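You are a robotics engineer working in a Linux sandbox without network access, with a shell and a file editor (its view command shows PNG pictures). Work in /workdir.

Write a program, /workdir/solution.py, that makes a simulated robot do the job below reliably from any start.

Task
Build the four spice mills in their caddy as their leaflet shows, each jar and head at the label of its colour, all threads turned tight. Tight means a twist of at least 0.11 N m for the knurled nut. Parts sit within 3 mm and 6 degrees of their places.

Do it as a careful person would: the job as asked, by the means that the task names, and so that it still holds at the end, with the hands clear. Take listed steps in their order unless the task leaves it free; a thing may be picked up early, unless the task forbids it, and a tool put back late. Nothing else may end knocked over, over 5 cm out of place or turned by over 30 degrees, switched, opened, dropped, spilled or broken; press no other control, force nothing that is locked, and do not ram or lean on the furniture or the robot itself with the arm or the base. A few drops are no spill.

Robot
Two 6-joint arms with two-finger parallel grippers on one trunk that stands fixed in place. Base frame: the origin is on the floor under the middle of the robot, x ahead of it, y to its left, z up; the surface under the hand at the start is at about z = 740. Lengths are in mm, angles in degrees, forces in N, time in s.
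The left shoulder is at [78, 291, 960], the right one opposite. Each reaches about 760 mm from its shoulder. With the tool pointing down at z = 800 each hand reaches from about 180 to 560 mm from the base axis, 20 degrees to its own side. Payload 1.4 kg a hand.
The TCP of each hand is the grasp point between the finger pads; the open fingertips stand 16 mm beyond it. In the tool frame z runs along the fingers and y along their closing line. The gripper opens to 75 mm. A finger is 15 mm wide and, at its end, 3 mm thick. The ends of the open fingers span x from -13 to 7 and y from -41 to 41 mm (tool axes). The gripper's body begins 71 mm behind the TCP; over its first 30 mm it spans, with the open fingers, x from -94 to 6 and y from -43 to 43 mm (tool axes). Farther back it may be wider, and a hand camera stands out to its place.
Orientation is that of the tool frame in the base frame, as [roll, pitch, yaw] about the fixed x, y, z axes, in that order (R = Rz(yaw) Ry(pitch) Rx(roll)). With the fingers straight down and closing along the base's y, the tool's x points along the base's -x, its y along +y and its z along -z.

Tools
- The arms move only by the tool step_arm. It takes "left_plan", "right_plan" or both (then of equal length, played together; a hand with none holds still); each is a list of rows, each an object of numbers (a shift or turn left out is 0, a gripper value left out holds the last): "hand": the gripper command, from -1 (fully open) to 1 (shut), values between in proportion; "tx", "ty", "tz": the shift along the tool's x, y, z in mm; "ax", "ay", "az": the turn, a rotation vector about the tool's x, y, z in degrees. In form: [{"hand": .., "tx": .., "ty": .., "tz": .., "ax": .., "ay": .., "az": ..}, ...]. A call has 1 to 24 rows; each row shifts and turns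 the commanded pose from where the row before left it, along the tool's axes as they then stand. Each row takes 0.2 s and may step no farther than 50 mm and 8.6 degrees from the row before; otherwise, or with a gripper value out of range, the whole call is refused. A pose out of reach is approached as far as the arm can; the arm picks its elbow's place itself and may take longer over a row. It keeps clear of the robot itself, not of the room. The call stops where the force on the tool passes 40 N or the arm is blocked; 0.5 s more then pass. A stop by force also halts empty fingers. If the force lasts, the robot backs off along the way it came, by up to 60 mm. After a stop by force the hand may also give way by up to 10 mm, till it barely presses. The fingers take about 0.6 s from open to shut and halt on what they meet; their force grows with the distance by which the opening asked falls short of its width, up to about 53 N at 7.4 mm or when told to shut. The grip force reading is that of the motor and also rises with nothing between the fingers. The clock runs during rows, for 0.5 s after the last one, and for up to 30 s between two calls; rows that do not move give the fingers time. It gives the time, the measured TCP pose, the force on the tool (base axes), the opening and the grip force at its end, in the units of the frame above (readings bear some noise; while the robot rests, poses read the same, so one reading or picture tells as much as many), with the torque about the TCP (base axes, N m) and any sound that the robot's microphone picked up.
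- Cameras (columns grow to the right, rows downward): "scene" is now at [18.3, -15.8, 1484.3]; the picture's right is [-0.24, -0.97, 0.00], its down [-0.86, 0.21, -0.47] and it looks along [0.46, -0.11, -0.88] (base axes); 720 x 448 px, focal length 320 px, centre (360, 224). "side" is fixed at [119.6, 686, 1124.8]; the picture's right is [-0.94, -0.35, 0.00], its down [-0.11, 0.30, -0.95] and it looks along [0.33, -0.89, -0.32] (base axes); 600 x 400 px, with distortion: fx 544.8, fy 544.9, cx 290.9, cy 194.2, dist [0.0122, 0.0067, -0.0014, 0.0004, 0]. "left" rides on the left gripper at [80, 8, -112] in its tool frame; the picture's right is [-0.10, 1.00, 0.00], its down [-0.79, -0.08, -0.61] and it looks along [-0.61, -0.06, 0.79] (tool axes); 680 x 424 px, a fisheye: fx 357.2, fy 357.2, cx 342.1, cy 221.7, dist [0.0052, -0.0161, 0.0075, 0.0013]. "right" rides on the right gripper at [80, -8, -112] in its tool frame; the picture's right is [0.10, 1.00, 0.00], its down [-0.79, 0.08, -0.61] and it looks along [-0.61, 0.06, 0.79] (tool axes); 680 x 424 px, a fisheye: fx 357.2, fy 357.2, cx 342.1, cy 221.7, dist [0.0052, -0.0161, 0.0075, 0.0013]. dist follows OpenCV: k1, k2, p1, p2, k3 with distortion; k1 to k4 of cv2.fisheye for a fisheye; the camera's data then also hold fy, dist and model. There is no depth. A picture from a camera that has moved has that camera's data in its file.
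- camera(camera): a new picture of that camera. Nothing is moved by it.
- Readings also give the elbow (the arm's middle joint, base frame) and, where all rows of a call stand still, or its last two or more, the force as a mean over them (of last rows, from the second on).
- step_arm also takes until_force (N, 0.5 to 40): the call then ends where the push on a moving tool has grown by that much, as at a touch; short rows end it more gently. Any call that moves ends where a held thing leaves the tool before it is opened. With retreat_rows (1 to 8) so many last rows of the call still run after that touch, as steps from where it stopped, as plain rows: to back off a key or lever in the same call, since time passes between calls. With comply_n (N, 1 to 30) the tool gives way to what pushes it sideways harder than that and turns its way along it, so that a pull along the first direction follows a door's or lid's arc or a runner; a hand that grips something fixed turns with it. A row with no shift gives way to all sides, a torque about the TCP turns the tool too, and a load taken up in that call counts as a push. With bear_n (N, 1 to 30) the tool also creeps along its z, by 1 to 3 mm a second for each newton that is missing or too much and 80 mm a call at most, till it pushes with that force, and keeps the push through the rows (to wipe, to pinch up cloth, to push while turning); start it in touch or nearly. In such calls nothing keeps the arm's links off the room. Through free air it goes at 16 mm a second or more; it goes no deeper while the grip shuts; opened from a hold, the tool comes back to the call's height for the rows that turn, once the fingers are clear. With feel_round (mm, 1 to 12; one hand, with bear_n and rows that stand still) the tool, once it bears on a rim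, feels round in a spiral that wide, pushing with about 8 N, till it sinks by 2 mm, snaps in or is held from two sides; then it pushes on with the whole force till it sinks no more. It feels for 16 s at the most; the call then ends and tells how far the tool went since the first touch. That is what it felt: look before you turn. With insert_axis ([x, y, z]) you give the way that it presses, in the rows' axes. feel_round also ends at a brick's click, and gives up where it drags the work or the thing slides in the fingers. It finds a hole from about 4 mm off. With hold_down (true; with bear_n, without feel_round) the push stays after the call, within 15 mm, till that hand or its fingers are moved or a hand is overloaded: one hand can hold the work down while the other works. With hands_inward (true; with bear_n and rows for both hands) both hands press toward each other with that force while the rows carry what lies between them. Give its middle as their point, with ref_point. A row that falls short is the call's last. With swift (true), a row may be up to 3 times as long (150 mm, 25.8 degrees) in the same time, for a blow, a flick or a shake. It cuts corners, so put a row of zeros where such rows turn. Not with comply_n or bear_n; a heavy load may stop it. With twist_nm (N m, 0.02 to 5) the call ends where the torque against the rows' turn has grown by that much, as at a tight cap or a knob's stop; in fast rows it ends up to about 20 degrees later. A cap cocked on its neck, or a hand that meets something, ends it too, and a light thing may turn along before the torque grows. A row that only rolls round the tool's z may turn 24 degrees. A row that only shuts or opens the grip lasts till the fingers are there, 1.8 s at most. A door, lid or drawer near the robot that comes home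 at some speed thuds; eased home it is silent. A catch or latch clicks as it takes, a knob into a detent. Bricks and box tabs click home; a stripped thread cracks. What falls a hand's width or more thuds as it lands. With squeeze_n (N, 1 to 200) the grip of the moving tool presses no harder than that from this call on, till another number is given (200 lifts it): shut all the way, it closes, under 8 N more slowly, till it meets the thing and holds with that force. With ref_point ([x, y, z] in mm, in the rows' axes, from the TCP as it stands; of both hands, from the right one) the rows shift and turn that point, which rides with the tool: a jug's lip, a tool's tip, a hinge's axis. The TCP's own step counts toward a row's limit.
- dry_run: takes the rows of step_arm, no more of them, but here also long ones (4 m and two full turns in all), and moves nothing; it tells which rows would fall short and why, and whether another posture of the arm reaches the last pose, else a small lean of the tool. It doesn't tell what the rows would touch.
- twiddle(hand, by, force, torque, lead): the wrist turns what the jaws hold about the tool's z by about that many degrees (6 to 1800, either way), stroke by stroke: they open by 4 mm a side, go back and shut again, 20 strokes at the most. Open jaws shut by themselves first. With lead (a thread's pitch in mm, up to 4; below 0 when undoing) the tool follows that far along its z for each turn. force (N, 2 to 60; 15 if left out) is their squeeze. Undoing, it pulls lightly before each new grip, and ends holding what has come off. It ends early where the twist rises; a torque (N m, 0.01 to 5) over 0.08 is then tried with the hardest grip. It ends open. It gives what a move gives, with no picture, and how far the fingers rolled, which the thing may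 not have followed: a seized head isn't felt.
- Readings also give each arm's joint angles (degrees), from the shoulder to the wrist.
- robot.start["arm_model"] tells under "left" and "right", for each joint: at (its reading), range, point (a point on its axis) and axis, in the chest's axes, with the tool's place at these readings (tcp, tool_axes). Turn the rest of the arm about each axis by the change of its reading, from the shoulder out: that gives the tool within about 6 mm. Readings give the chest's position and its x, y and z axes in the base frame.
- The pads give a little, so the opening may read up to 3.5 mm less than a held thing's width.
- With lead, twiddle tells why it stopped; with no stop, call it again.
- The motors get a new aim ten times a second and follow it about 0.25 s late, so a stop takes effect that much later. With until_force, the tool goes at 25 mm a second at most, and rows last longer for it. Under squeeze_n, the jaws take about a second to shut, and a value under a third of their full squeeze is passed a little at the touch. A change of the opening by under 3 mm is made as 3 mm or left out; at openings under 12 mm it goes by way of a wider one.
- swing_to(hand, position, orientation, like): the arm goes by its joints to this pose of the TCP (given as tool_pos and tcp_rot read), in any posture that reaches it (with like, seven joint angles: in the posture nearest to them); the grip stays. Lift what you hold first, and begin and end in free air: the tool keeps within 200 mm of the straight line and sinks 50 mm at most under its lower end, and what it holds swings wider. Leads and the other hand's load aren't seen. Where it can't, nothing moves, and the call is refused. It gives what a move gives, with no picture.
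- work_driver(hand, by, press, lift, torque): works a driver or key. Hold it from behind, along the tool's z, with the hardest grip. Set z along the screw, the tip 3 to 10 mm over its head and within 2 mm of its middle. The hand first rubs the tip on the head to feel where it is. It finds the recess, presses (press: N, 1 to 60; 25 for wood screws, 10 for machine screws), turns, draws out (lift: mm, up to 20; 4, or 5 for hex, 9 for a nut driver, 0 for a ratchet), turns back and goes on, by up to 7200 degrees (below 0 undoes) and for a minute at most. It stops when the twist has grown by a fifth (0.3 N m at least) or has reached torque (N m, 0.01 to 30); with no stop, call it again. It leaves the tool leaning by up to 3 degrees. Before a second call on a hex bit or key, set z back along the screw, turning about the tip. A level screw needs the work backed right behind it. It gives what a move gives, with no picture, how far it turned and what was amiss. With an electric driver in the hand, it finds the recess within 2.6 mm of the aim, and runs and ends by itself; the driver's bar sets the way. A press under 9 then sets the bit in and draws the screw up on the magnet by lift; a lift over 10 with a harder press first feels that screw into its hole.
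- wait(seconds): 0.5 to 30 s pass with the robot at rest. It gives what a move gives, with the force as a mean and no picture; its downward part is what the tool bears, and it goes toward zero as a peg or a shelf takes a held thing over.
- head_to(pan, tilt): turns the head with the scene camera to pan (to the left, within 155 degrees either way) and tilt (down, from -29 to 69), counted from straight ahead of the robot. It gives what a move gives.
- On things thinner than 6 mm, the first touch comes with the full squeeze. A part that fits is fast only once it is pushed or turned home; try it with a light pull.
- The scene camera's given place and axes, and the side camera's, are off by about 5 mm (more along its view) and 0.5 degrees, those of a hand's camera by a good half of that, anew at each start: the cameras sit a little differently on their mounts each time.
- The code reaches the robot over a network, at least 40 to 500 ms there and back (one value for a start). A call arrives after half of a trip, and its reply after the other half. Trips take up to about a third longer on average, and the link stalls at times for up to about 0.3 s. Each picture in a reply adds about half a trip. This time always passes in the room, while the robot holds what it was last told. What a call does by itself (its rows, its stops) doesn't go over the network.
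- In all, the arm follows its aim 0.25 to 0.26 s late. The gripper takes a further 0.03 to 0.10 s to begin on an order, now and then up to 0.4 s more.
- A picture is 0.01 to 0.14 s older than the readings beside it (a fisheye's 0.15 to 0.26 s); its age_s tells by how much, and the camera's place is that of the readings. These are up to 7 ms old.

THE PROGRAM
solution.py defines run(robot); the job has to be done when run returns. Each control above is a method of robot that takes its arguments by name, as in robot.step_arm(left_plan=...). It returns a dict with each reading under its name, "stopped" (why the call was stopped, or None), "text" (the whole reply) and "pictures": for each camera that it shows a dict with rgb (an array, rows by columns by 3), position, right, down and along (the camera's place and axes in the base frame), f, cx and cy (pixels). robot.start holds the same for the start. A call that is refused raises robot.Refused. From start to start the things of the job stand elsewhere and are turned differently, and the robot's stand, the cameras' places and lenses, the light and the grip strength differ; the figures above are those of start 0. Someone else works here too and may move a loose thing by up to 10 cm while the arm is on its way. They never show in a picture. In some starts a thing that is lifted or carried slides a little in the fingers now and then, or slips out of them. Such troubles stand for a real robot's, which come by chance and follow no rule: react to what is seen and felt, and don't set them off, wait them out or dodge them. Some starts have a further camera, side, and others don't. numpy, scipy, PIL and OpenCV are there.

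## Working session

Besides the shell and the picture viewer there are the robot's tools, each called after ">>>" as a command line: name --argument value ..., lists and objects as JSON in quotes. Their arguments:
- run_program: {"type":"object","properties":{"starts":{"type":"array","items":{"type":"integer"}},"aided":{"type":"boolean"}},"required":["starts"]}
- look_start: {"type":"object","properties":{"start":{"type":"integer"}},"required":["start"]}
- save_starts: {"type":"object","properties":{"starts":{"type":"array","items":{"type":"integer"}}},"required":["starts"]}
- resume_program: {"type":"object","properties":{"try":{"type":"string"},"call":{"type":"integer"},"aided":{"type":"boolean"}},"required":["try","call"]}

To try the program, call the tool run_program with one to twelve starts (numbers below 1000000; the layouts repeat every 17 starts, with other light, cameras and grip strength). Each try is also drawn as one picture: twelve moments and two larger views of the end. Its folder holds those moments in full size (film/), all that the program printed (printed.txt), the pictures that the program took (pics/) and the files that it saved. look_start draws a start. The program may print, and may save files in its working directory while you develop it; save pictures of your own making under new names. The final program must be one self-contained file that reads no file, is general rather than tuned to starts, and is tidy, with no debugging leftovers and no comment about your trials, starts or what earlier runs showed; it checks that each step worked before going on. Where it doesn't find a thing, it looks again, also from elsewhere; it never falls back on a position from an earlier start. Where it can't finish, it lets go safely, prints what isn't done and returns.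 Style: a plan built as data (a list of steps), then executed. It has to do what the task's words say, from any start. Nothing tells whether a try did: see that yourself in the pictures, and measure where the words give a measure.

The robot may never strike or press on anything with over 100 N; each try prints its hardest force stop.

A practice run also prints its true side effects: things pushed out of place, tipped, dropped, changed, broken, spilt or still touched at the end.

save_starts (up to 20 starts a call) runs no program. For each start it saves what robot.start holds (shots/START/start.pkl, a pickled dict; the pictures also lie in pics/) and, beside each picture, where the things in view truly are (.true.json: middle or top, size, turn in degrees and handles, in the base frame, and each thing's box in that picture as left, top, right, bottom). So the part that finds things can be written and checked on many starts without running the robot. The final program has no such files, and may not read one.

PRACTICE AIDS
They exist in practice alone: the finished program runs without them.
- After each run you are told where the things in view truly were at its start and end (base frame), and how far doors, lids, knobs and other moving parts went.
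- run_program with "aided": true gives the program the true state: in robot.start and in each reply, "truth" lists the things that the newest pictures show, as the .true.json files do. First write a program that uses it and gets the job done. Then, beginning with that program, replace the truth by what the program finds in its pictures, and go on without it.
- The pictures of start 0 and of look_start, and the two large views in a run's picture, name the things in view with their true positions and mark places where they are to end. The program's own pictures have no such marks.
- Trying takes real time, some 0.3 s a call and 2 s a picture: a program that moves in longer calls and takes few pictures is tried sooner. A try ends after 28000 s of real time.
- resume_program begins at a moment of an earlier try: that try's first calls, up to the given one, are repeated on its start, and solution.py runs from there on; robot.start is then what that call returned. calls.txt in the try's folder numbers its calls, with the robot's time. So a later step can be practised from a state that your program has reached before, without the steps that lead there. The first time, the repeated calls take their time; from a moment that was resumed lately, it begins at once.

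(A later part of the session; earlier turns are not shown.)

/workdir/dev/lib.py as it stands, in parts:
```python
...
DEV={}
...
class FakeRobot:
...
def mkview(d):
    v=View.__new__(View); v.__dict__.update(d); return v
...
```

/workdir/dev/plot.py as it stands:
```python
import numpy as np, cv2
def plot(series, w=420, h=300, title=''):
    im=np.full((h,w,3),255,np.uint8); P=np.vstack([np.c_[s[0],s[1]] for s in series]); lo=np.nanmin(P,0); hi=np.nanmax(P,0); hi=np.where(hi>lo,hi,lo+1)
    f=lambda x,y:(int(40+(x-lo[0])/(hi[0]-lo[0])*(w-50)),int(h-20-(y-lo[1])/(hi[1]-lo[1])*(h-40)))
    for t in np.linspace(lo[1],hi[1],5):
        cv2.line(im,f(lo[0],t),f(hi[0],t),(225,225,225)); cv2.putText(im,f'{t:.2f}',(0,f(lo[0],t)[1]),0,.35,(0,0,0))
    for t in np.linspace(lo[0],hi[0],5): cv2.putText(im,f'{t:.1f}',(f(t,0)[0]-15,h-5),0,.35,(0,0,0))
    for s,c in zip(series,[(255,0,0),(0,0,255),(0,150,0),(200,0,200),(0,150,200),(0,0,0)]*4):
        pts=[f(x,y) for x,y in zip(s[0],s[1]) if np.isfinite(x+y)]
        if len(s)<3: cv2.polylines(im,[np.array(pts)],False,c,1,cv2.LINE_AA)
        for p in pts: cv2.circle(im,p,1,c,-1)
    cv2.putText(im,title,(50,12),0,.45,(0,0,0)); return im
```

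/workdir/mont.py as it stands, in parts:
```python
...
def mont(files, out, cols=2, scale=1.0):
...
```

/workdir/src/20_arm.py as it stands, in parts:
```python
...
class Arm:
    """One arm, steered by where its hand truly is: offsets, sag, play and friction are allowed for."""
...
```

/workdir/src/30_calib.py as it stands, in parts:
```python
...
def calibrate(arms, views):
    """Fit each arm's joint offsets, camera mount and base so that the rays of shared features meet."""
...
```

View /workdir/v/a.png

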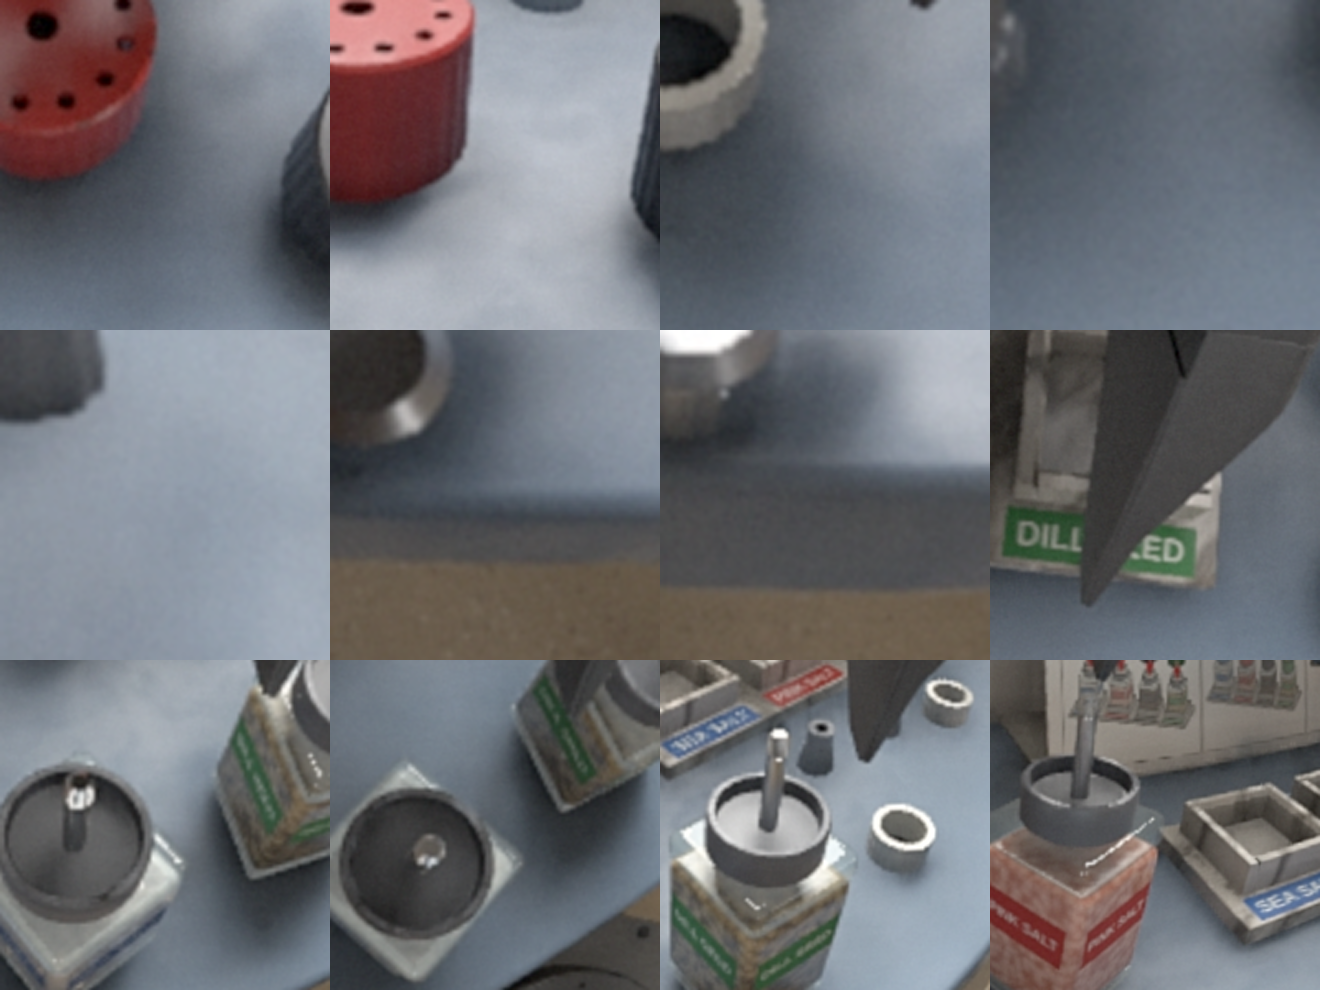

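```bash
cd /workdir && ls -la . src dev && cat src/10_geom.py src/20_arm.py src/30_calib.py
```

```text
.:
total 64
drwxr-xr-x  9 agent agent  4096 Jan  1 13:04 .
drwxr-xr-x 22 root  root   4096 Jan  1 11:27 ..
drwxr-xr-x  2 agent agent  4096 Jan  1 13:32 dev
-rw-r--r--  1 agent agent   593 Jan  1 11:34 mont.py
drwxr-xr-x  2 agent agent  4096 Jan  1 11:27 pics
drwxr-xr-x 21 agent agent  4096 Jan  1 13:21 runs
drwxr-xr-x 19 agent agent  4096 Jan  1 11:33 shots
-rw-r--r--  1 agent agent 13956 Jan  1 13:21 solution.py
drwxr-xr-x  2 agent agent  4096 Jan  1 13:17 src
drwxr-xr-x  3 agent agent  4096 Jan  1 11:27 start0
-rw-r--r--  1 agent agent   785 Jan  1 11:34 tab.py
drwxr-xr-x  2 agent agent  4096 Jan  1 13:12 v

dev:
total 96
drwxr-xr-x 2 agent agent 4096 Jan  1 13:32 .
drwxr-xr-x 9 agent agent 4096 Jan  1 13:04 ..
-rw-r--r-- 1 agent agent  650 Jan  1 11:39 an1.py
-rw-r--r-- 1 agent agent  680 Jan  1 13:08 an3.py
-rw-r--r-- 1 agent agent 4866 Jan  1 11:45 ba0.py
-rw-r--r-- 1 agent agent 2137 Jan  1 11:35 base0.py
-rw-r--r-- 1 agent agent  795 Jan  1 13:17 cal1.py
-rw-r--r-- 1 agent agent 4144 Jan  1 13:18 cal2.py
-rw-r--r-- 1 agent agent 1305 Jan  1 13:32 cal3.py
-rw-r--r-- 1 agent agent 1624 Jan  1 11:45 cam.py
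-rw-r--r-- 1 agent agent 1092 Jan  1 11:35 e1.py
-rw-r--r-- 1 agent agent 1644 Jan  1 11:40 e2.py
-rw-r--r-- 1 agent agent 1791 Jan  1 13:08 e3.py
-rw-r--r-- 1 agent agent 1492 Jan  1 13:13 e4.py
-rw-r--r-- 1 agent agent 1956 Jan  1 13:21 e5.py
-rw-r--r-- 1 agent agent 2959 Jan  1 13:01 fit0.py
-rw-r--r-- 1 agent agent 1953 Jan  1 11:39 kin.py
-rw-r--r-- 1 agent agent  972 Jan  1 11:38 kin0.py
-rw-r--r-- 1 agent agent 1157 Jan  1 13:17 lib.py
-rw-r--r-- 1 agent agent  866 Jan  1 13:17 o1.py
-rw-r--r-- 1 agent agent  426 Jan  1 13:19 o2.py
-rw-r--r-- 1 agent agent  919 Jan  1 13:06 plot.py

src:
total 32
drwxr-xr-x 2 agent agent 4096 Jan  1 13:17 .
drwxr-xr-x 9 agent agent 4096 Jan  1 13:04 ..
-rw-r--r-- 1 agent agent 4926 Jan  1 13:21 10_geom.py
-rw-r--r-- 1 agent agent 6303 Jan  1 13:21 20_arm.py
-rw-r--r-- 1 agent agent 4821 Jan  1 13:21 30_calib.py
import numpy as np
import cv2
from scipy import ndimage, sparse
from scipy.spatial.transform import Rotation

DEG = np.pi / 180
UP = np.array([0.0, 0.0, 1.0])


# ---------------------------------------------------------------- geometry

def turn(vector):
    """Rotation matrices of rotation vectors (radians)."""
    return Rotation.from_rotvec(np.asarray(vector, float)).as_matrix()


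def turn_of(matrix):
    return Rotation.from_matrix(matrix).as_rotvec()


def wrap(angle, period=2 * np.pi):
    return (angle + period / 2) % period - period / 2


def unit(v):
    return v / (np.linalg.norm(v, axis=-1, keepdims=True) + 1e-12)


def attitude(yaw, lean=0.0):
    """Tool axes for fingers that point down, lean toward the heading `yaw` and close level."""
    yaw, lean = np.broadcast_arrays(yaw, lean)
    angles = np.stack([yaw, np.pi - lean], -1)
    return Rotation.from_euler("ZY", angles).as_matrix()


class Chain:
    """Kinematics of one arm, from the robot's own arm model."""

    SQUARE = np.radians([0, 0, 90, 90, 90, 0])

    def __init__(self, start, side):
        model = start["arm_model"][side]
        self.joints = [i for i, axis in enumerate(model["axis"]) if any(axis)]
        self.limits = np.radians(np.array(model["range"])[self.joints])
        self.zero = np.radians(np.array(model["at"])[self.joints])
        chest = np.array(start["chest position"], float)
        self.points = np.array(model["point"])[self.joints] + chest
        self.axes = unit(np.array(model["axis"])[self.joints])
        self.tcp = np.array(model["tcp"]) + chest
        self.tilt, self.shift = np.eye(3), np.zeros(3)
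        self.tool = Rotation.from_matrix(np.array(model["tool_axes"]).T).as_matrix()
        tcp, tool, points, axes = self.frames(self.SQUARE)
        self.tcp, self.tool, self.points, self.axes = tcp, tool.round(), points, axes.round()
        self.zero = self.SQUARE
        self.points[:, 1] = self.tcp[1] = points[0, 1]
        self.signs = self.axes.sum(1)
        wrist = np.array([points[5, 0], points[0, 1], points[4, 2]])
        self.wrist = self.tool.T @ (wrist - self.tcp)
        self.drop = points[3, 2] - wrist[2]

    def frames(self, q):
        """TCP, tool axes, joint points and joint axes at joint angles q."""
        steps = turn(self.axes * (q - self.zero)[:, None])
        rot, shift, points, axes = self.tilt, self.shift, [], []
        for point, axis, step in zip(self.points, self.axes, steps):
            points.append(rot @ point + shift)
            axes.append(rot @ axis)
            shift = shift + rot @ (point - step @ point)
            rot = rot @ step
        return rot @ self.tcp + shift, rot @ self.tool, np.array(points), np.array(axes)

    def pose(self, q):
        return self.frames(q)[:2]

    def jacobian(self, q):
        tcp, _, points, axes = self.frames(q)
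        return np.vstack([np.cross(axes, tcp - points).T, axes.T])

    def solve(self, tcp, rot):
        """Joint angles for one pose or many; not a number where out of reach."""
        base, shoulder, elbow, pitch = self.points[:4]
        tcp, rot = (tcp - self.shift) @ self.tilt, self.tilt.T @ rot
        wrist = tcp + rot @ self.wrist - base
        heading = np.arctan2(wrist[..., 1], wrist[..., 0])
        local = turn(-heading[..., None] * UP) @ rot @ self.tool.T
        bend = np.arctan2(local[..., 0, 2], local[..., 2, 2])
        sway = -np.arcsin(np.clip(local[..., 1, 2], -1, 1))
        roll = np.arctan2(local[..., 1, 0], local[..., 1, 1])
        out = np.hypot(wrist[..., 0], wrist[..., 1]) + self.drop * np.sin(bend) - (shoulder - base)[0]
        up = wrist[..., 2] + self.drop * np.cos(bend) - (shoulder - base)[2]
        upper, fore = np.linalg.norm(elbow - shoulder), np.linalg.norm(pitch - elbow)
        kink = np.arctan2((pitch - elbow)[0], (pitch - elbow)[2])
        with np.errstate(invalid="ignore"):
            fold = np.arccos((out ** 2 + up ** 2 - upper ** 2 - fore ** 2) / (2 * upper * fore))
        lift = np.arctan2(out, up) - np.arctan2(fore * np.sin(fold), upper + fore * np.cos(fold))
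        angles = [heading, lift, fold - kink, wrap(bend - lift - fold + kink), sway, roll]
        return self.SQUARE + np.stack(angles, -1) * self.signs

    def weight(self, q, load=0.0):
        """Torque (N m) that gravity puts on each joint, with `load` kg in the hand."""
        tcp, rot, points, axes = self.frames(q)
        wrist = tcp + rot @ self.wrist
        lumps = [((points[1] + points[2]) / 2, 1.4, 2), ((points[2] + points[3]) / 2, 1.0, 3),
                 ((points[3] + wrist) / 2, 0.45, 4), (wrist + 20 * rot[:, 2], 0.4, 5),
                 (wrist + rot @ [15, 0, 75], 0.7, 6), (tcp, load, 6)]
        lever = np.cross(axes, UP)
        torque = np.zeros(6)
        for place, mass, carried_by in lumps:
            torque[:carried_by] += 9.81e-3 * mass * ((place - points) * lever).sum(1)[:carried_by]
        return torque


# ---------------------------------------------------------------- cameras

class View:
    """A picture with its lens and the camera's place."""

    def __init__(self, picture, place=None, axes=None):
        self.rgb = picture["rgb"]
        self.focal = np.array([picture["f"], picture.get("fy", picture["f"])])
        self.centre = np.array([picture["cx"], picture["cy"]])
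        self.fisheye = picture["dist"] if picture.get("model") == "fisheye" else None
        given = np.array([picture["right"], picture["down"], picture["along"]]).T
        self.place = np.array(picture["position"]) if place is None else place
        self.axes = Rotation.from_matrix(given).as_matrix() if axes is None else axes

    def bent(self, angle):
        k, square = self.fisheye, angle * angle
        return 1 + square * (k[0] + square * (k[1] + square * (k[2] + square * k[3])))

    def pixels(self, local):
        """Pixels of points given in the camera's axes."""
        if self.fisheye is None:
            return local[..., :2] / np.maximum(local[..., 2:], 1e-6) * self.focal + self.centre
        radius = np.hypot(local[..., 0], local[..., 1]) + 1e-9
        angle = np.arctan2(radius, local[..., 2])
        return local[..., :2] * (angle * self.bent(angle) / radius)[..., None] * self.focal + self.centre

    def project(self, points):
        return self.pixels((np.asarray(points) - self.place) @ self.axes)

    def bearings(self, pixels):
        """Unit rays, in the camera's axes, through pixels."""
        flat = (np.asarray(pixels, float) - self.centre) / self.focal
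        radius = np.linalg.norm(flat, axis=-1, keepdims=True) + 1e-12
        angle = np.arctan(radius) if self.fisheye is None else radius
        for _ in range(0 if self.fisheye is None else 5):
            angle = radius / self.bent(angle)
        return np.concatenate([flat * np.sin(angle) / radius, np.cos(angle)], -1)

    def on_level(self, pixels, height):
        rays = self.bearings(pixels) @ self.axes.T
        return self.place + rays * (height - self.place[2]) / rays[..., 2:]


# ---------------------------------------------------------------- arms

class Trouble(Exception):
    """A step went otherwise than planned."""


class Arm:
    """One arm, steered by where its hand truly is: offsets, sag, play and friction are allowed for."""

    STICK = np.radians([0.45, 1.3, 0.95, 1.25, 0.95, 0.75])
    SAG = np.radians([0.0, 0.04, 0.07, 0.35, 0.52, 0.35])
    PLAY = np.radians([0.18, 0.1, 0.06, 0.08, 0.16, 0.1])
    PLAY_WIDTH = np.radians([0.1, 0.4, 0.4, 0.5, 0.4, 0.3])

    def __init__(self, robot, side):
        self.robot, self.side = robot, side
        self.motors = Chain(robot.start, side)
        self.chain = Chain(robot.start, side)
        self.offsets = np.zeros(6)
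        self.ahead, self.behind = self.STICK.copy(), -self.STICK
        self.read(robot.start)
        self.command = self.q.copy()
        self.aim = self.reading
        camera = View(robot.start["pictures"][side])
        tcp, rot = self.reading
        self.mount = rot.T @ (camera.place - tcp), rot.T @ camera.axes

    def read(self, reply):
        self.reply = reply
        rot = Rotation.from_euler("xyz", reply[self.side + "_tcp_rot"], degrees=True).as_matrix()
        self.reading = np.array(reply[self.side + "_tool_pos"], float), rot
        self.q = self.motors.solve(*self.reading)
        self.width = reply[self.side + "_grip_width"]

    def yielding(self, q, lag):
        """How far the links stand from the motors' readings, apart from the fixed offsets."""
        return self.SAG * self.chain.weight(q) - self.PLAY * np.tanh(lag / self.PLAY_WIDTH)

    def links(self):
        return self.q + self.offsets + self.yielding(self.q, self.command - self.q)

    def pose(self):
        return self.chain.pose(self.links())

    def look(self):
        tcp, rot = self.pose()
        picture = self.robot.camera(camera=self.side)["pictures"][self.side]
        view = View(picture, tcp + rot @ self.mount[0], rot @ self.mount[1])
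        view.side, view.width, view.joints = self.side, self.width, self.links() - self.offsets
        view.tcp, view.tool = tcp, rot
        view.raw = self.q, self.command - self.q  #DEV
        return view

    def send(self, commands, hand=None, **options):
        """Play joint commands as rows of the tool."""
        rows, last = [], self.command
        for command in commands:
            (here, now), (there, then) = self.motors.pose(last), self.motors.pose(command)
            parts = int(max(np.linalg.norm(there - here) / 42, np.linalg.norm(turn_of(now.T @ then)) / DEG / 7.5)) + 1
            for share in np.arange(1, parts + 1) / parts:
                tcp, rot = self.motors.pose(last + (command - last) * share)
                step = np.r_[self.aim[1].T @ (tcp - self.aim[0]), turn_of(self.aim[1].T @ rot) / DEG]
                rows.append(dict(zip(("tx", "ty", "tz", "ax", "ay", "az"), step.tolist())))
                self.aim = tcp, rot
            last = command
        if hand is not None:
            rows[0]["hand"] = float(hand)
        self.command = last
        for first in range(0, len(rows), 24):
            self.read(self.robot.step_arm(**{self.side + "_plan": rows[first:first + 24]}, **options))
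            if self.reply["stopped"]:
                raise Trouble(f"the {self.side} arm was stopped: {self.reply['stopped']}")

    def commands_for(self, path):
        """Motor commands that draw the links along a path of true joint angles."""
        commands, last, lag = [], self.links(), self.command - self.q
        for goal in path:
            moving = np.abs(goal - last) > 0.06 * DEG
            lag = np.where(moving, np.where(goal > last, self.ahead, self.behind), lag)
            last = np.where(moving, goal, last)
            commands.append(last - self.offsets - self.yielding(last, lag) + lag)
        return commands

    def sweep(self, goal, pace=5.0, rest=2, hand=None):
        """Go to true joint angles, all joints together, at `pace` degrees a row."""
        start = self.links()
        count = int(np.abs(goal - start).max() / DEG / pace) + 1
        path = [start + (goal - start) * (i + 1) / count for i in range(count)]
        self.send(self.commands_for(path + [goal] * rest), hand)


# ---------------------------------------------------------------- calibration

def matched_rays(views):
    """Rays (camera axes) of features that two views share, with the numbers of the two views."""
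    finder = cv2.SIFT_create(1200, contrastThreshold=0.02, enable_precise_upscale=True)
    features = []
    for view in views:
        points, codes = finder.detectAndCompute(cv2.cvtColor(view.rgb, cv2.COLOR_RGB2GRAY), clear_of_hand(view))
        features.append((view.bearings([p.pt for p in points]), np.sqrt(codes / codes.sum(1, keepdims=True))))
    pairs, rays = [], []
    for i, (rays_i, codes_i) in enumerate(features):
        for j, (rays_j, codes_j) in enumerate(features[:i]):
            likeness = codes_i @ codes_j.T
            every, best = np.arange(len(codes_i)), likeness.argmax(1)
            top, mutual = likeness[every, best], likeness.argmax(0)[best] == every
            likeness[every, best] = 0
            ratio = (1 - top) / (1.001 - likeness.max(1))
            kept = [k for k in np.argsort(ratio)[:150] if ratio[k] < 0.55 and mutual[k]]
            if len(kept) >= 12:
                pairs += [(i, j)] * len(kept)
                rays += [(rays_i[k], rays_j[best[k]]) for k in kept]
    return np.array(pairs), np.array(rays)


def calibrate(arms, views):
    """Fit each arm's joint offsets, camera mount and base so that the rays of shared features meet."""
    pairs, rays = matched_rays(views)
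    if len(pairs) < 500:
        raise Trouble("the hand cameras see too little to calibrate the arms")
    doubts = [2 * DEG] * 6 + [3.0] * 3 + [0.3 * DEG] * 3 + [8.0] * 3 + [0.4 * DEG] * 2
    size = len(doubts)
    first = {side: size * k for k, side in enumerate(arms)}
    shared = size * len(arms)
    spread = np.r_[np.tile(doubts, len(arms)), np.tile([0.3] * 3 + [0.06 * DEG] * 3, len(views))]
    mounts = {side: arm.mount for side, arm in arms.items()}

    def camera(view, values):
        arm, (place, axes) = arms[view.side], mounts[view.side]
        arm.offsets = values[:6].copy()
        arm.mount = place + values[6:9], turn(values[9:12]) @ axes
        arm.chain.tilt = turn(np.r_[values[15:17], 0])
        arm.chain.shift = arm.chain.points[1] - arm.chain.tilt @ arm.chain.points[1] + values[12:15]
        view.tcp, view.tool = arm.chain.pose(view.joints + arm.offsets)
        return view.tcp + view.tool @ arm.mount[0], view.tool @ arm.mount[1]

    def miss(base, a, b):
        across_a, across_b = np.cross(base, a), np.cross(base, b)
        return 357 * (across_a * b).sum(1) / np.sqrt((across_a ** 2 + across_b ** 2).sum(1) + 1e-9)

    x = np.zeros(len(spread))
    nudges = np.diag([0.01] * 3 + [1e-5] * 3)
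    for scale in (30, 20, 12, 8, 5, 3, 2, 1.5, 1, 0.8, 0.6, 0.6, 0.6, 0.6, 0.6, 0.6):
        link = np.zeros((len(views), 6, len(x)))
        for k, view in enumerate(views):
            at, own = first[view.side], slice(shared + 6 * k, shared + 6 * k + 6)
            nudged = [camera(view, x[at:at + size] + step) for step in np.eye(size) * 1e-5]
            place, axes = camera(view, x[at:at + size])
            for n, (place2, axes2) in enumerate(nudged):
                link[k, :, at + n] = np.r_[place2 - place, turn_of(axes2 @ axes.T)] / 1e-5
            link[k, :, own] = np.eye(6) * (scale < 3)
            view.place, view.axes = place + x[own][:3], turn(x[own][3:]) @ axes
        places, axes = np.array([v.place for v in views]), np.array([v.axes for v in views])
        a, b = np.einsum("nkij,nkj->kni", axes[pairs], rays)
        base = places[pairs[:, 1]] - places[pairs[:, 0]]
        error = miss(base, a, b)
        slopes = [(miss(base - n[:3], a + np.cross(n[3:], a), b) - error) / n.sum() for n in nudges]
        slopes += [(miss(base + n[:3], a, b + np.cross(n[3:], b)) - error) / n.sum() for n in nudges]
        normal = np.cross(a, b)
        reach = (np.cross(base, b) * normal).sum(1) / (normal ** 2).sum(1)
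        height = places[pairs[:, 0], 2] + reach * a[:, 2]
        weight = ((reach > 80) & (reach < 1200) & (height > 600)) / (1 + (error / scale) ** 2) / scale
        slopes = np.array(slopes).T * weight[:, None]
        columns = (6 * pairs[:, :, None] + np.arange(6)).ravel()
        design = sparse.csr_matrix((slopes.ravel(), columns, 12 * np.arange(len(pairs) + 1)), (len(pairs), 6 * len(views)))
        link = link.reshape(-1, len(x))
        curvature = link.T @ ((design.T @ design) @ link) + np.diag(spread ** -2.0)
        x -= np.linalg.solve(curvature, link.T @ (design.T @ (error * weight)) + x / spread ** 2)
    agreeing = np.mean(np.abs(error) < 1)
    DEV.update(x=x, agreeing=agreeing, pairs=pairs, error=error, points=places[pairs[:, 0]] + reach[:, None] * a, cov=np.linalg.inv(curvature))  #DEV
    if agreeing < 0.3:
        raise Trouble("the arms could not be calibrated")
```

```bash
cd /workdir && cat dev/lib.py dev/e4.py dev/e5.py dev/cal3.py dev/o1.py mont.py
```

```text
import os; os.environ['OMP_NUM_THREADS']='1'
import pickle, glob, json, sys, time
sys.path.insert(0,'/workdir'); sys.path.insert(0,'/workdir/dev')
DEV={}
def clear_of_hand(view):
    m=np.full(view.rgb.shape[:2],255,np.uint8)
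    P=np.array([(250,165),(205,230),(120,330),(130,424),(560,424),(560,325),(440,175),(425,190),(418,335),(255,330),(268,170)])
    if view.side=='left': P[:,0]=684-P[:,0]
    cv2.fillPoly(m,[P],0); return m
for f in sorted(glob.glob('/workdir/src/*.py')): exec(compile(open(f).read(),f,'exec'))
cv2.setNumThreads(1)
from mont import mont
from plot import plot
np.set_printoptions(precision=2,suppress=True,linewidth=200)
class FakeRobot:
    def __init__(s,n): s.start=pickle.load(open(f'/workdir/shots/{n%17}/start.pkl','rb'))
def mkview(d):
    v=View.__new__(View); v.__dict__.update(d); return v
def truth(n):
    T={}
    for f in glob.glob(f'/workdir/shots/{n%17}/pics/*.true.json'):
        for t in json.load(open(f))['things']: T[(t['name'],tuple(t['centre']))]=t
    return list(T.values())
def save(name,rgb): cv2.imwrite('/workdir/v/'+name+'.png',np.clip(rgb[...,::-1] if rgb.ndim==3 else rgb,0,255).astype(np.uint8))
import pickle
SURVEY = {
    "right": [(290, -460, 950, -10, -6, 0), (400, -470, 920, 25, 25, 6), (430, -350, 900, -30, 38, -5), (330, -330, 900, 45, 0, 5),
              (400, -260, 900, -55, 5, 0), (260, -200, 970, -15, -10, -8), (430, -180, 920, 5, 22, 8), (380, -120, 910, 70, 10, -6),
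              (400, -60, 930, -40, 8, 0), (440, -20, 950, 15, 38, -6), (290, -30, 940, 45, -2, 8), (370, 70, 940, 10, 20, 0)],
    "left": [(280, 260, 970, -20, -8, 0), (420, 280, 940, -45, 15, 6), (450, 220, 950, 5, 38, -6), (370, 170, 930, 40, 5, 6),
             (260, 130, 960, -10, -6, -8), (430, 110, 930, -10, 20, 0), (380, 60, 930, -85, 8, -6), (450, 20, 940, -30, 40, 8),
             (370, 10, 930, 15, 14, 0), (290, -30, 940, -55, 4, 6), (380, -110, 925, -20, 30, -6)]}
def run(robot):
    arms = {s: Arm(robot, s) for s in ('left', 'right')}
    def park(a):
        s = 1 if a.side == 'left' else -1
        a.sweep(a.chain.solve(np.array([230, 470 * s, 1020.]), attitude(.3 * s)))
    for a in arms.values(): park(a)
    robot.head_to(pan=-14, tilt=55)
    scene = robot.camera(camera='scene')['pictures']['scene']
    V = []
    for side, poses in SURVEY.items():
        a = arms[side]
        for x, y, z, yaw, lean, sway in poses:
            q = a.chain.solve(np.array([x, y, z], float), attitude(yaw * DEG, lean * DEG) @ turn([sway * DEG, 0, 0]))
            a.sweep(q, rest=4)
            V.append(vars(a.look()))
        park(a)
    pickle.dump((V, scene), open('log.pkl', 'wb'))
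def run(robot):
    arms = {s: Arm(robot, s) for s in ('left', 'right')}
    def park(a):
        s = 1 if a.side == 'left' else -1
        a.sweep(a.chain.solve(np.array([230, 470 * s, 1020.]), attitude(.3 * s)))
    for a in arms.values(): park(a)
    V = []
    def go(a, x, y, z, yaw, lean, sway=0, look=True, hand=None):
        q = a.chain.solve(np.array([x, y, z], float), attitude(yaw * DEG, lean * DEG) @ turn([sway * DEG, 0, 0]))
        if not ((q > a.chain.limits[:, 0]) & (q < a.chain.limits[:, 1])).all(): print('skip', x, y, z, yaw, lean); return
        a.sweep(q, rest=4, hand=hand)
        if look: V.append(vars(a.look()))
    for side, poses in SURVEY.items():
        for p in poses: go(arms[side], *p)
        park(arms[side])
    L, R = arms['left'], arms['right']
    for p in [(340, -440, 850, 0, 0), (330, -434, 800, 0, 0), (345, -434, 800, -20, -15), (310, -434, 800, 0, 35), (350, -330, 850, 0, 0), (351, -328, 790, 0, 0), (350, -263, 790, 0, -15), (335, -263, 790, 30, 40),
              (285, -275, 785, 0, 0), (275, -275, 780, -10, 40), (380, -250, 860, 0, 0), (470, -280, 810, 0, 0), (470, -200, 810, 30, 0), (465, -130, 810, -30, 10), (430, -150, 810, 0, 40), (380, -150, 920, 0, 0)]:
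        go(R, *p)
    park(R)
    for p in [(302, 121, 950, -20, 0), (315, 115, 890, -20, 0), (335, 115, 885, -30, -15), (310, 60, 885, -40, 20), (290, 80, 890, -30, 45), (420, 100, 890, -10, 40), (460, 140, 895, 0, 20), (330, 50, 960, 0, 0)]:
        go(L, *p)
    go(R, 330, -300, 980, 60, 40, look=False)
    G = []
    for yaw, hand in ((0, -1), (-45, -1), (-90, -1), (-90, 1), (-45, 1), (0, 1)):
        go(L, 330, 50, 960, yaw, 0, hand=hand)
        for z in (960, 1050):
            go(R, 320, -100, z, 85, 50); V[-1]['other'] = L.links(); V[-1]['owidth'] = L.width
    go(R, 330, -300, 980, 0, 0, hand=0); go(R, 330, -300, 980, 0, 0, hand=.5); go(R, 330, -300, 980, 0, 0, hand=1)
    pickle.dump((V, None), open('log.pkl', 'wb'))
from lib import *
V,_=pickle.load(open('/workdir/runs/009_start0/log.pkl','rb')); V=[mkview(v) for v in V]
rb=FakeRobot(0); arms={s:Arm(rb,s) for s in ('left','right')}
calibrate(arms,V); x=DEV['x']; pv=x[34:].reshape(-1,6)
print(len(V),DEV['agreeing'],pv[:47,:3].std(0),np.degrees(pv[:47,3:].std(0)))
for k in (0,17): print('    ',np.degrees(x[k:k+6]),x[k+6:k+9],np.degrees(x[k+9:k+12]),x[k+12:k+15],np.degrees(x[k+15:k+17]))
for a in arms.values(): a.robot=None; a.reply=None
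pickle.dump(([vars(v) for v in V],{s:(a.offsets,a.mount,a.chain.tilt,a.chain.shift) for s,a in arms.items()}),open('/workdir/runs/009_start0/cal.pkl','wb'))
def crop(k,P,r=55,s=3):
    u,v=V[k].project(np.array(P,float)).round().astype(int)
    im=cv2.copyMakeBorder(V[k].rgb,200,200,200,200,cv2.BORDER_CONSTANT)[v+200-r:v+200+r,u+200-r:u+200+r]
    im=(255*(im/255.)**.75).astype(np.uint8)
    return cv2.resize(im[::-1,::-1],(330,330),interpolation=cv2.INTER_CUBIC)[...,::-1]
mont([crop(24,(327,-434,765),70),crop(26,(327,-434,765),70),crop(28,(351,-328,755)),crop(29,(345,-263,758),40),
 crop(30,(345,-263,758),40),crop(31,(270,-275,750),45),crop(32,(270,-275,750),45),crop(34,(470,-280,760),90),
 crop(40,(302,121,835),75),crop(41,(302,121,835),75),crop(42,(315,30,830),90),crop(44,(440,61,825),100)],'/workdir/v/a.png',4)
from lib import *
def ortho(v,xs,ys,z):
    X,Y=np.meshgrid(xs,ys,indexing='ij'); uv=v.project(np.stack([X,Y,np.full_like(X,z)],-1)).astype(np.float32)
    im=cv2.remap(v.rgb,uv[...,0],uv[...,1],cv2.INTER_LINEAR).astype(np.float32)
    ok=cv2.remap(clear_of_hand(v),uv[...,0],uv[...,1],cv2.INTER_NEAREST)>0
    im[~ok]=np.nan; return im
if __name__=='__main__':
  ims=[]
  for n in (0,15):
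    V,scene,cal=pickle.load(open(f'/workdir/runs/008_start{n}/cal.pkl','rb')); V=[mkview(v) for v in V]
    xs=np.arange(780,220,-.7); ys=np.arange(340,-560,-.7)
    M=np.nan_to_num(np.nanmedian([ortho(v,xs,ys,757) for v in V],0))*1.3
    for t in truth(n): cv2.drawMarker(M,(int(round((340-t['centre'][1])/.7)),int(round((780-t['centre'][0])/.7))),(255,255,0),cv2.MARKER_CROSS,7)
    ims.append(M[::1][(200 if n==0 else 0):(800 if n==0 else 650)])
  save('a',np.vstack(ims))
import sys, cv2, numpy as np
def mont(files, out, cols=2, scale=1.0):
    ims=[cv2.imread(f) if isinstance(f,str) else f for f in files]
    ims=[cv2.resize(i,None,fx=scale,fy=scale,interpolation=cv2.INTER_CUBIC) for i in ims]
    h=max(i.shape[0] for i in ims); w=max(i.shape[1] for i in ims)
    rows=(len(ims)+cols-1)//cols
    M=np.zeros((rows*h,cols*w,3),np.uint8)
    for k,i in enumerate(ims):
        M[k//cols*h:k//cols*h+i.shape[0],k%cols*w:k%cols*w+i.shape[1]]=i
    cv2.imwrite(out,M)
if __name__=='__main__':
    mont(sys.argv[4:],sys.argv[1],int(sys.argv[2]),float(sys.argv[3]))
```

View /workdir/start0/pics/000_scene.png

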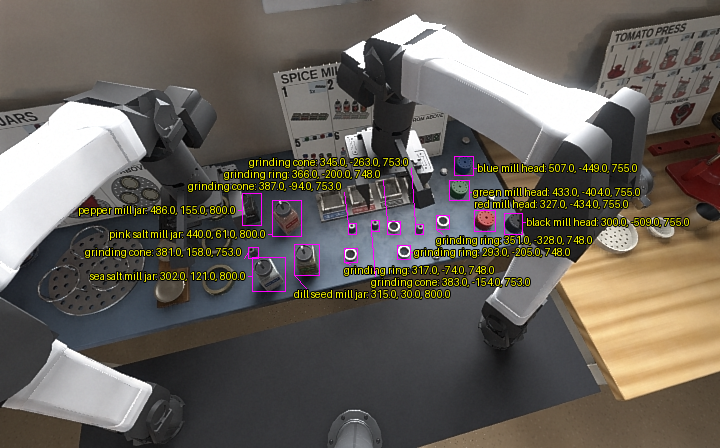

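```bash
cd /workdir && cat shots/0/pics/000_scene.true.json | head -c 1800; ls runs runs/009_start0 | head -60; cat runs/009_start0/calls.txt | head -8
```

```text
{"time_s": 0.0, "things": [{"name": "sea salt mill jar", "centre": [302.0, 121.0, 800.0], "size": [45.0, 45.0, 120.0], "yaw": 19.0, "tilt": 0, "foot_top_z": [740.0, 859.0], "box": [252, 257, 285, 291]}, {"name": "grinding ring", "centre": [317.0, -74.0, 748.0], "size": [30.0, 30.0, 17.0], "yaw": 53.0, "tilt": 0, "foot_top_z": [740.0, 757.0], "box": [344, 248, 357, 262]}, {"name": "grinding cone", "centre": [381.0, 158.0, 753.0], "size": [20.0, 19.0, 26.0], "yaw": 89.0, "tilt": 0, "foot_top_z": [740.0, 765.0], "box": [248, 247, 258, 258]}, {"name": "blue mill head", "centre": [507.0, -449.0, 755.0], "size": [46.0, 46.0, 30.0], "yaw": 173.0, "tilt": 0, "foot_top_z": [740.0, 770.0], "box": [454, 156, 473, 175]}, {"name": "pink salt mill jar", "centre": [440.0, 61.0, 800.0], "size": [45.0, 45.0, 120.0], "yaw": 29.0, "tilt": 0, "foot_top_z": [740.0, 859.0], "box": [272, 200, 301, 236]}, {"name": "grinding ring", "centre": [293.0, -205.0, 748.0], "size": [30.0, 30.0, 17.0], "yaw": 17.0, "tilt": 0, "foot_top_z": [740.0, 757.0], "box": [397, 245, 410, 259]}, {"name": "grinding cone", "centre": [387.0, -94.0, 753.0], "size": [20.0, 19.0, 26.0], "yaw": -2.0, "tilt": 0, "foot_top_z": [740.0, 765.0], "box": [348, 223, 356, 234]}, {"name": "red mill head", "centre": [327.0, -434.0, 755.0], "size": [46.0, 46.0, 30.0], "yaw": -162.0, "tilt": 0, "foot_top_z": [740.0, 770.0], "box": [474, 210, 495, 231]}, {"name": "pepper mill jar", "centre": [486.0, 155.0, 800.0], "size": [45.0, 45.0, 120.0], "yaw": 94.0, "tilt": 0, "foot_top_z": [740.0, 859.0], "box": [242, 193, 261, 225]}, {"name": "grinding ring", "centre": [366.0, -200.0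, 748.0], "size": [30.0, 30.0, 17.0], "yaw": -107.0, "tilt": 0, "foot_top_z": [740.0, 757.0], "box": [387, 221, 400, 234]}, {"name": "grinding cone", "centre": [383runs:
002_start1
003_start0
004_start0
004_start17
004_start2
005_start1
005_start5
006_start1
007_start1
008_start0
008_start10
008_start11
008_start12
008_start15
008_start3
008_start4
008_start8
008_start9
009_start0

runs/009_start0:
cal.pkl
calls.txt
film
film.png
log.pkl
pics
printed.txt
solution.py
1 3.8 s step_arm
2 7.6 s step_arm
3 9.8 s step_arm
4 9.9 s camera
5 12.9 s step_arm
6 13.0 s camera
7 17.3 s step_arm
8 17.4 s camera
```

```bash
cd /workdir/dev && cat > cal4.py <<'EOF'
from lib import *
for n,f in [(0,'009_start0')]+[(n,f'008_start{n}') for n in (0,3,4,8,9,15)]:
    V,_=pickle.load(open(f'/workdir/runs/{f}/log.pkl','rb')); V=[mkview(v) for v in V[:23]]
    rb=FakeRobot(n); arms={s:Arm(rb,s) for s in ('left','right')}
    calibrate(arms,V); x=DEV['x']; pv=x[34:].reshape(-1,6)
    print(f,len(DEV['pairs']),round(DEV['agreeing'],2),pv[:,:3].std(0),np.degrees(pv[:,3:].std(0)))
    for k in (0,17): print('    ',np.degrees(x[k:k+6]),x[k+6:k+9],np.degrees(x[k+9:k+12]),x[k+12:k+15],np.degrees(x[k+15:k+17]))
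    P=DEV['points'][np.abs(DEV['error'])<.5]
    m=(P[:,0]>230)&(P[:,0]<650)&(np.abs(P[:,1]+100)<450)
    print('    ',np.histogram(P[m,2],np.arange(715,790,3))[0])
EOF
python cal4.py
```

```text
009_start0 12490 0.58 [0.11 0.13 0.08] [0.04 0.03 0.04]
     [-0.65 -0.15  0.09  1.63 -2.46  4.64] [ 2.4   0.73 -1.21] [ 0.13 -0.42 -0.12] [0.33 5.3  1.63] [0.1  0.49]
     [-0.46  0.99 -0.7   2.29 -1.94  2.23] [ 4.6  -3.38 -5.61] [-0.06 -0.19  0.12] [-0.26 -5.07 -1.67] [-0.14 -0.49]
     [   0    2    2    5    3    4   10   11   45   60  161 1048  147   63   43   52   95  121   46   47   47   77   88   71]
008_start0 12402 0.59 [0.11 0.11 0.1 ] [0.04 0.02 0.03]
     [-0.66 -0.65  0.02  1.82 -2.41  4.69] [ 2.18  0.83 -1.25] [ 0.2  -0.39 -0.12] [0.26 4.81 1.25] [0.09 0.49]
     [-0.36  0.63 -0.83  2.45 -1.9   2.25] [ 4.52 -3.61 -5.36] [-0.08 -0.19  0.12] [-0.31 -4.52 -1.24] [-0.13 -0.49]
     [  2   1   1   2   1   2   6  11  27  40  75 473 771  71  51  34  58 116  91  27  35  43  93 120]
008_start3 13771 0.63 [0.11 0.13 0.13] [0.05 0.05 0.04]
     [-0.24  0.47 -0.62  0.49 -0.86  0.92] [ 0.57 -1.63 -0.42] [-0.12 -0.05  0.02] [ 1.12  0.64 -0.11] [-0.1   0.05]
     [ 0.4   0.18 -0.06 -0.68  1.23  0.72] [-4.04  3.52  3.18] [-0.41  0.24 -0.05] [-1.01 -0.82  0.47] [ 0.11 -0.05]
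     [  0   2   3   0   7  11  31  70 184 392 931 171  96  59  86 176 132  51  35  34  53  47  38  17]
008_start4 12038 0.59 [0.13 0.14 0.13] [0.03 0.03 0.03]
     [ 0.59 -0.19 -0.03 -0.27  0.2   1.26] [-5.91  0.    5.01] [ 0.14 -0.32 -0.04] [-1.5  -1.12  2.61] [-0.02  0.15]
     [-0.43  0.15 -0.46  2.23  0.77 -1.25] [-0.87 -0.25 -1.36] [ 0.02  0.02 -0.02] [ 1.53  1.06 -2.17] [-0.05 -0.15]
     [  1   1   0   1   1   1   7   5  16  22  21 225 507  30  27  18  49  83  59  15  28  16  53  76]
008_start8 12926 0.66 [0.15 0.16 0.12] [0.04 0.03 0.03]
     [-0.42  0.06  0.01  1.32 -0.4  -3.6 ] [ 0.99 -0.46 -3.98] [ 0.03 -0.02  0.09] [ 1.64 -1.03 -0.58] [ 0.04 -0.25]
     [ 0.36 -0.22 -0.4  -0.11 -0.37 -1.34] [ 1.82 -3.44 -6.24] [ 0.21 -0.22  0.04] [-1.17  0.45  0.97] [-0.02  0.25]
     [  1   3   2   1   4   3   4   9  34  49  87 892 423  56  42  55  97 157  75  82 102  89 135 169]
008_start9 11610 0.63 [0.15 0.15 0.13] [0.04 0.04 0.05]
     [-0.34 -0.39 -0.64  0.47 -1.8  -1.63] [-7.25 -0.2   3.09] [-0.55  0.14  0.03] [ 0.94 -0.74 -0.14] [-0.04  0.22]
     [ 0.05  0.41 -1.07  1.02  0.88  0.07] [ 3.07 -1.47 -3.94] [-0.15 -0.03  0.03] [-0.6   0.42  0.32] [ 0.05 -0.22]
     [  0   1   0   1   5   2   7  11  20  25  48 155 737 125  42  40  42  93 114  60  94 107  97 146]
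008_start15 14606 0.63 [0.17 0.11 0.16] [0.04 0.05 0.05]
     [ 0.98 -0.16 -0.69 -1.13  0.44  0.29] [-0.91 -0.69  0.12] [ 0.04 -0.09  0.01] [-3.63 -2.43  1.9 ] [-0.09  0.16]
     [-1.41  0.01 -0.29  2.41 -0.98 -4.76] [-1.74  1.36  1.2 ] [ 0.19  0.12 -0.13] [ 3.54  2.29 -1.31] [ 0.05 -0.16]
     [   1    1    4    1    5    8   19   26   44  129  208 1177  394  117   72   54  112  155   82   43   30   38   47   31]
```

```bash
cd /workdir && ls runs/009_start0/pics | head -5; python - <<'EOF'
import sys; sys.path.insert(0,'dev')
from lib import *
V,_=pickle.load(open('/workdir/runs/008_start0/log.pkl','rb'))
mont([V[i]['rgb'][...,::-1] for i in (1,6,8,14)],'v/a.png',2)
EOF
```

```text
000_left.json
000_left.png
000_right.json
000_right.png
000_scene.json
```

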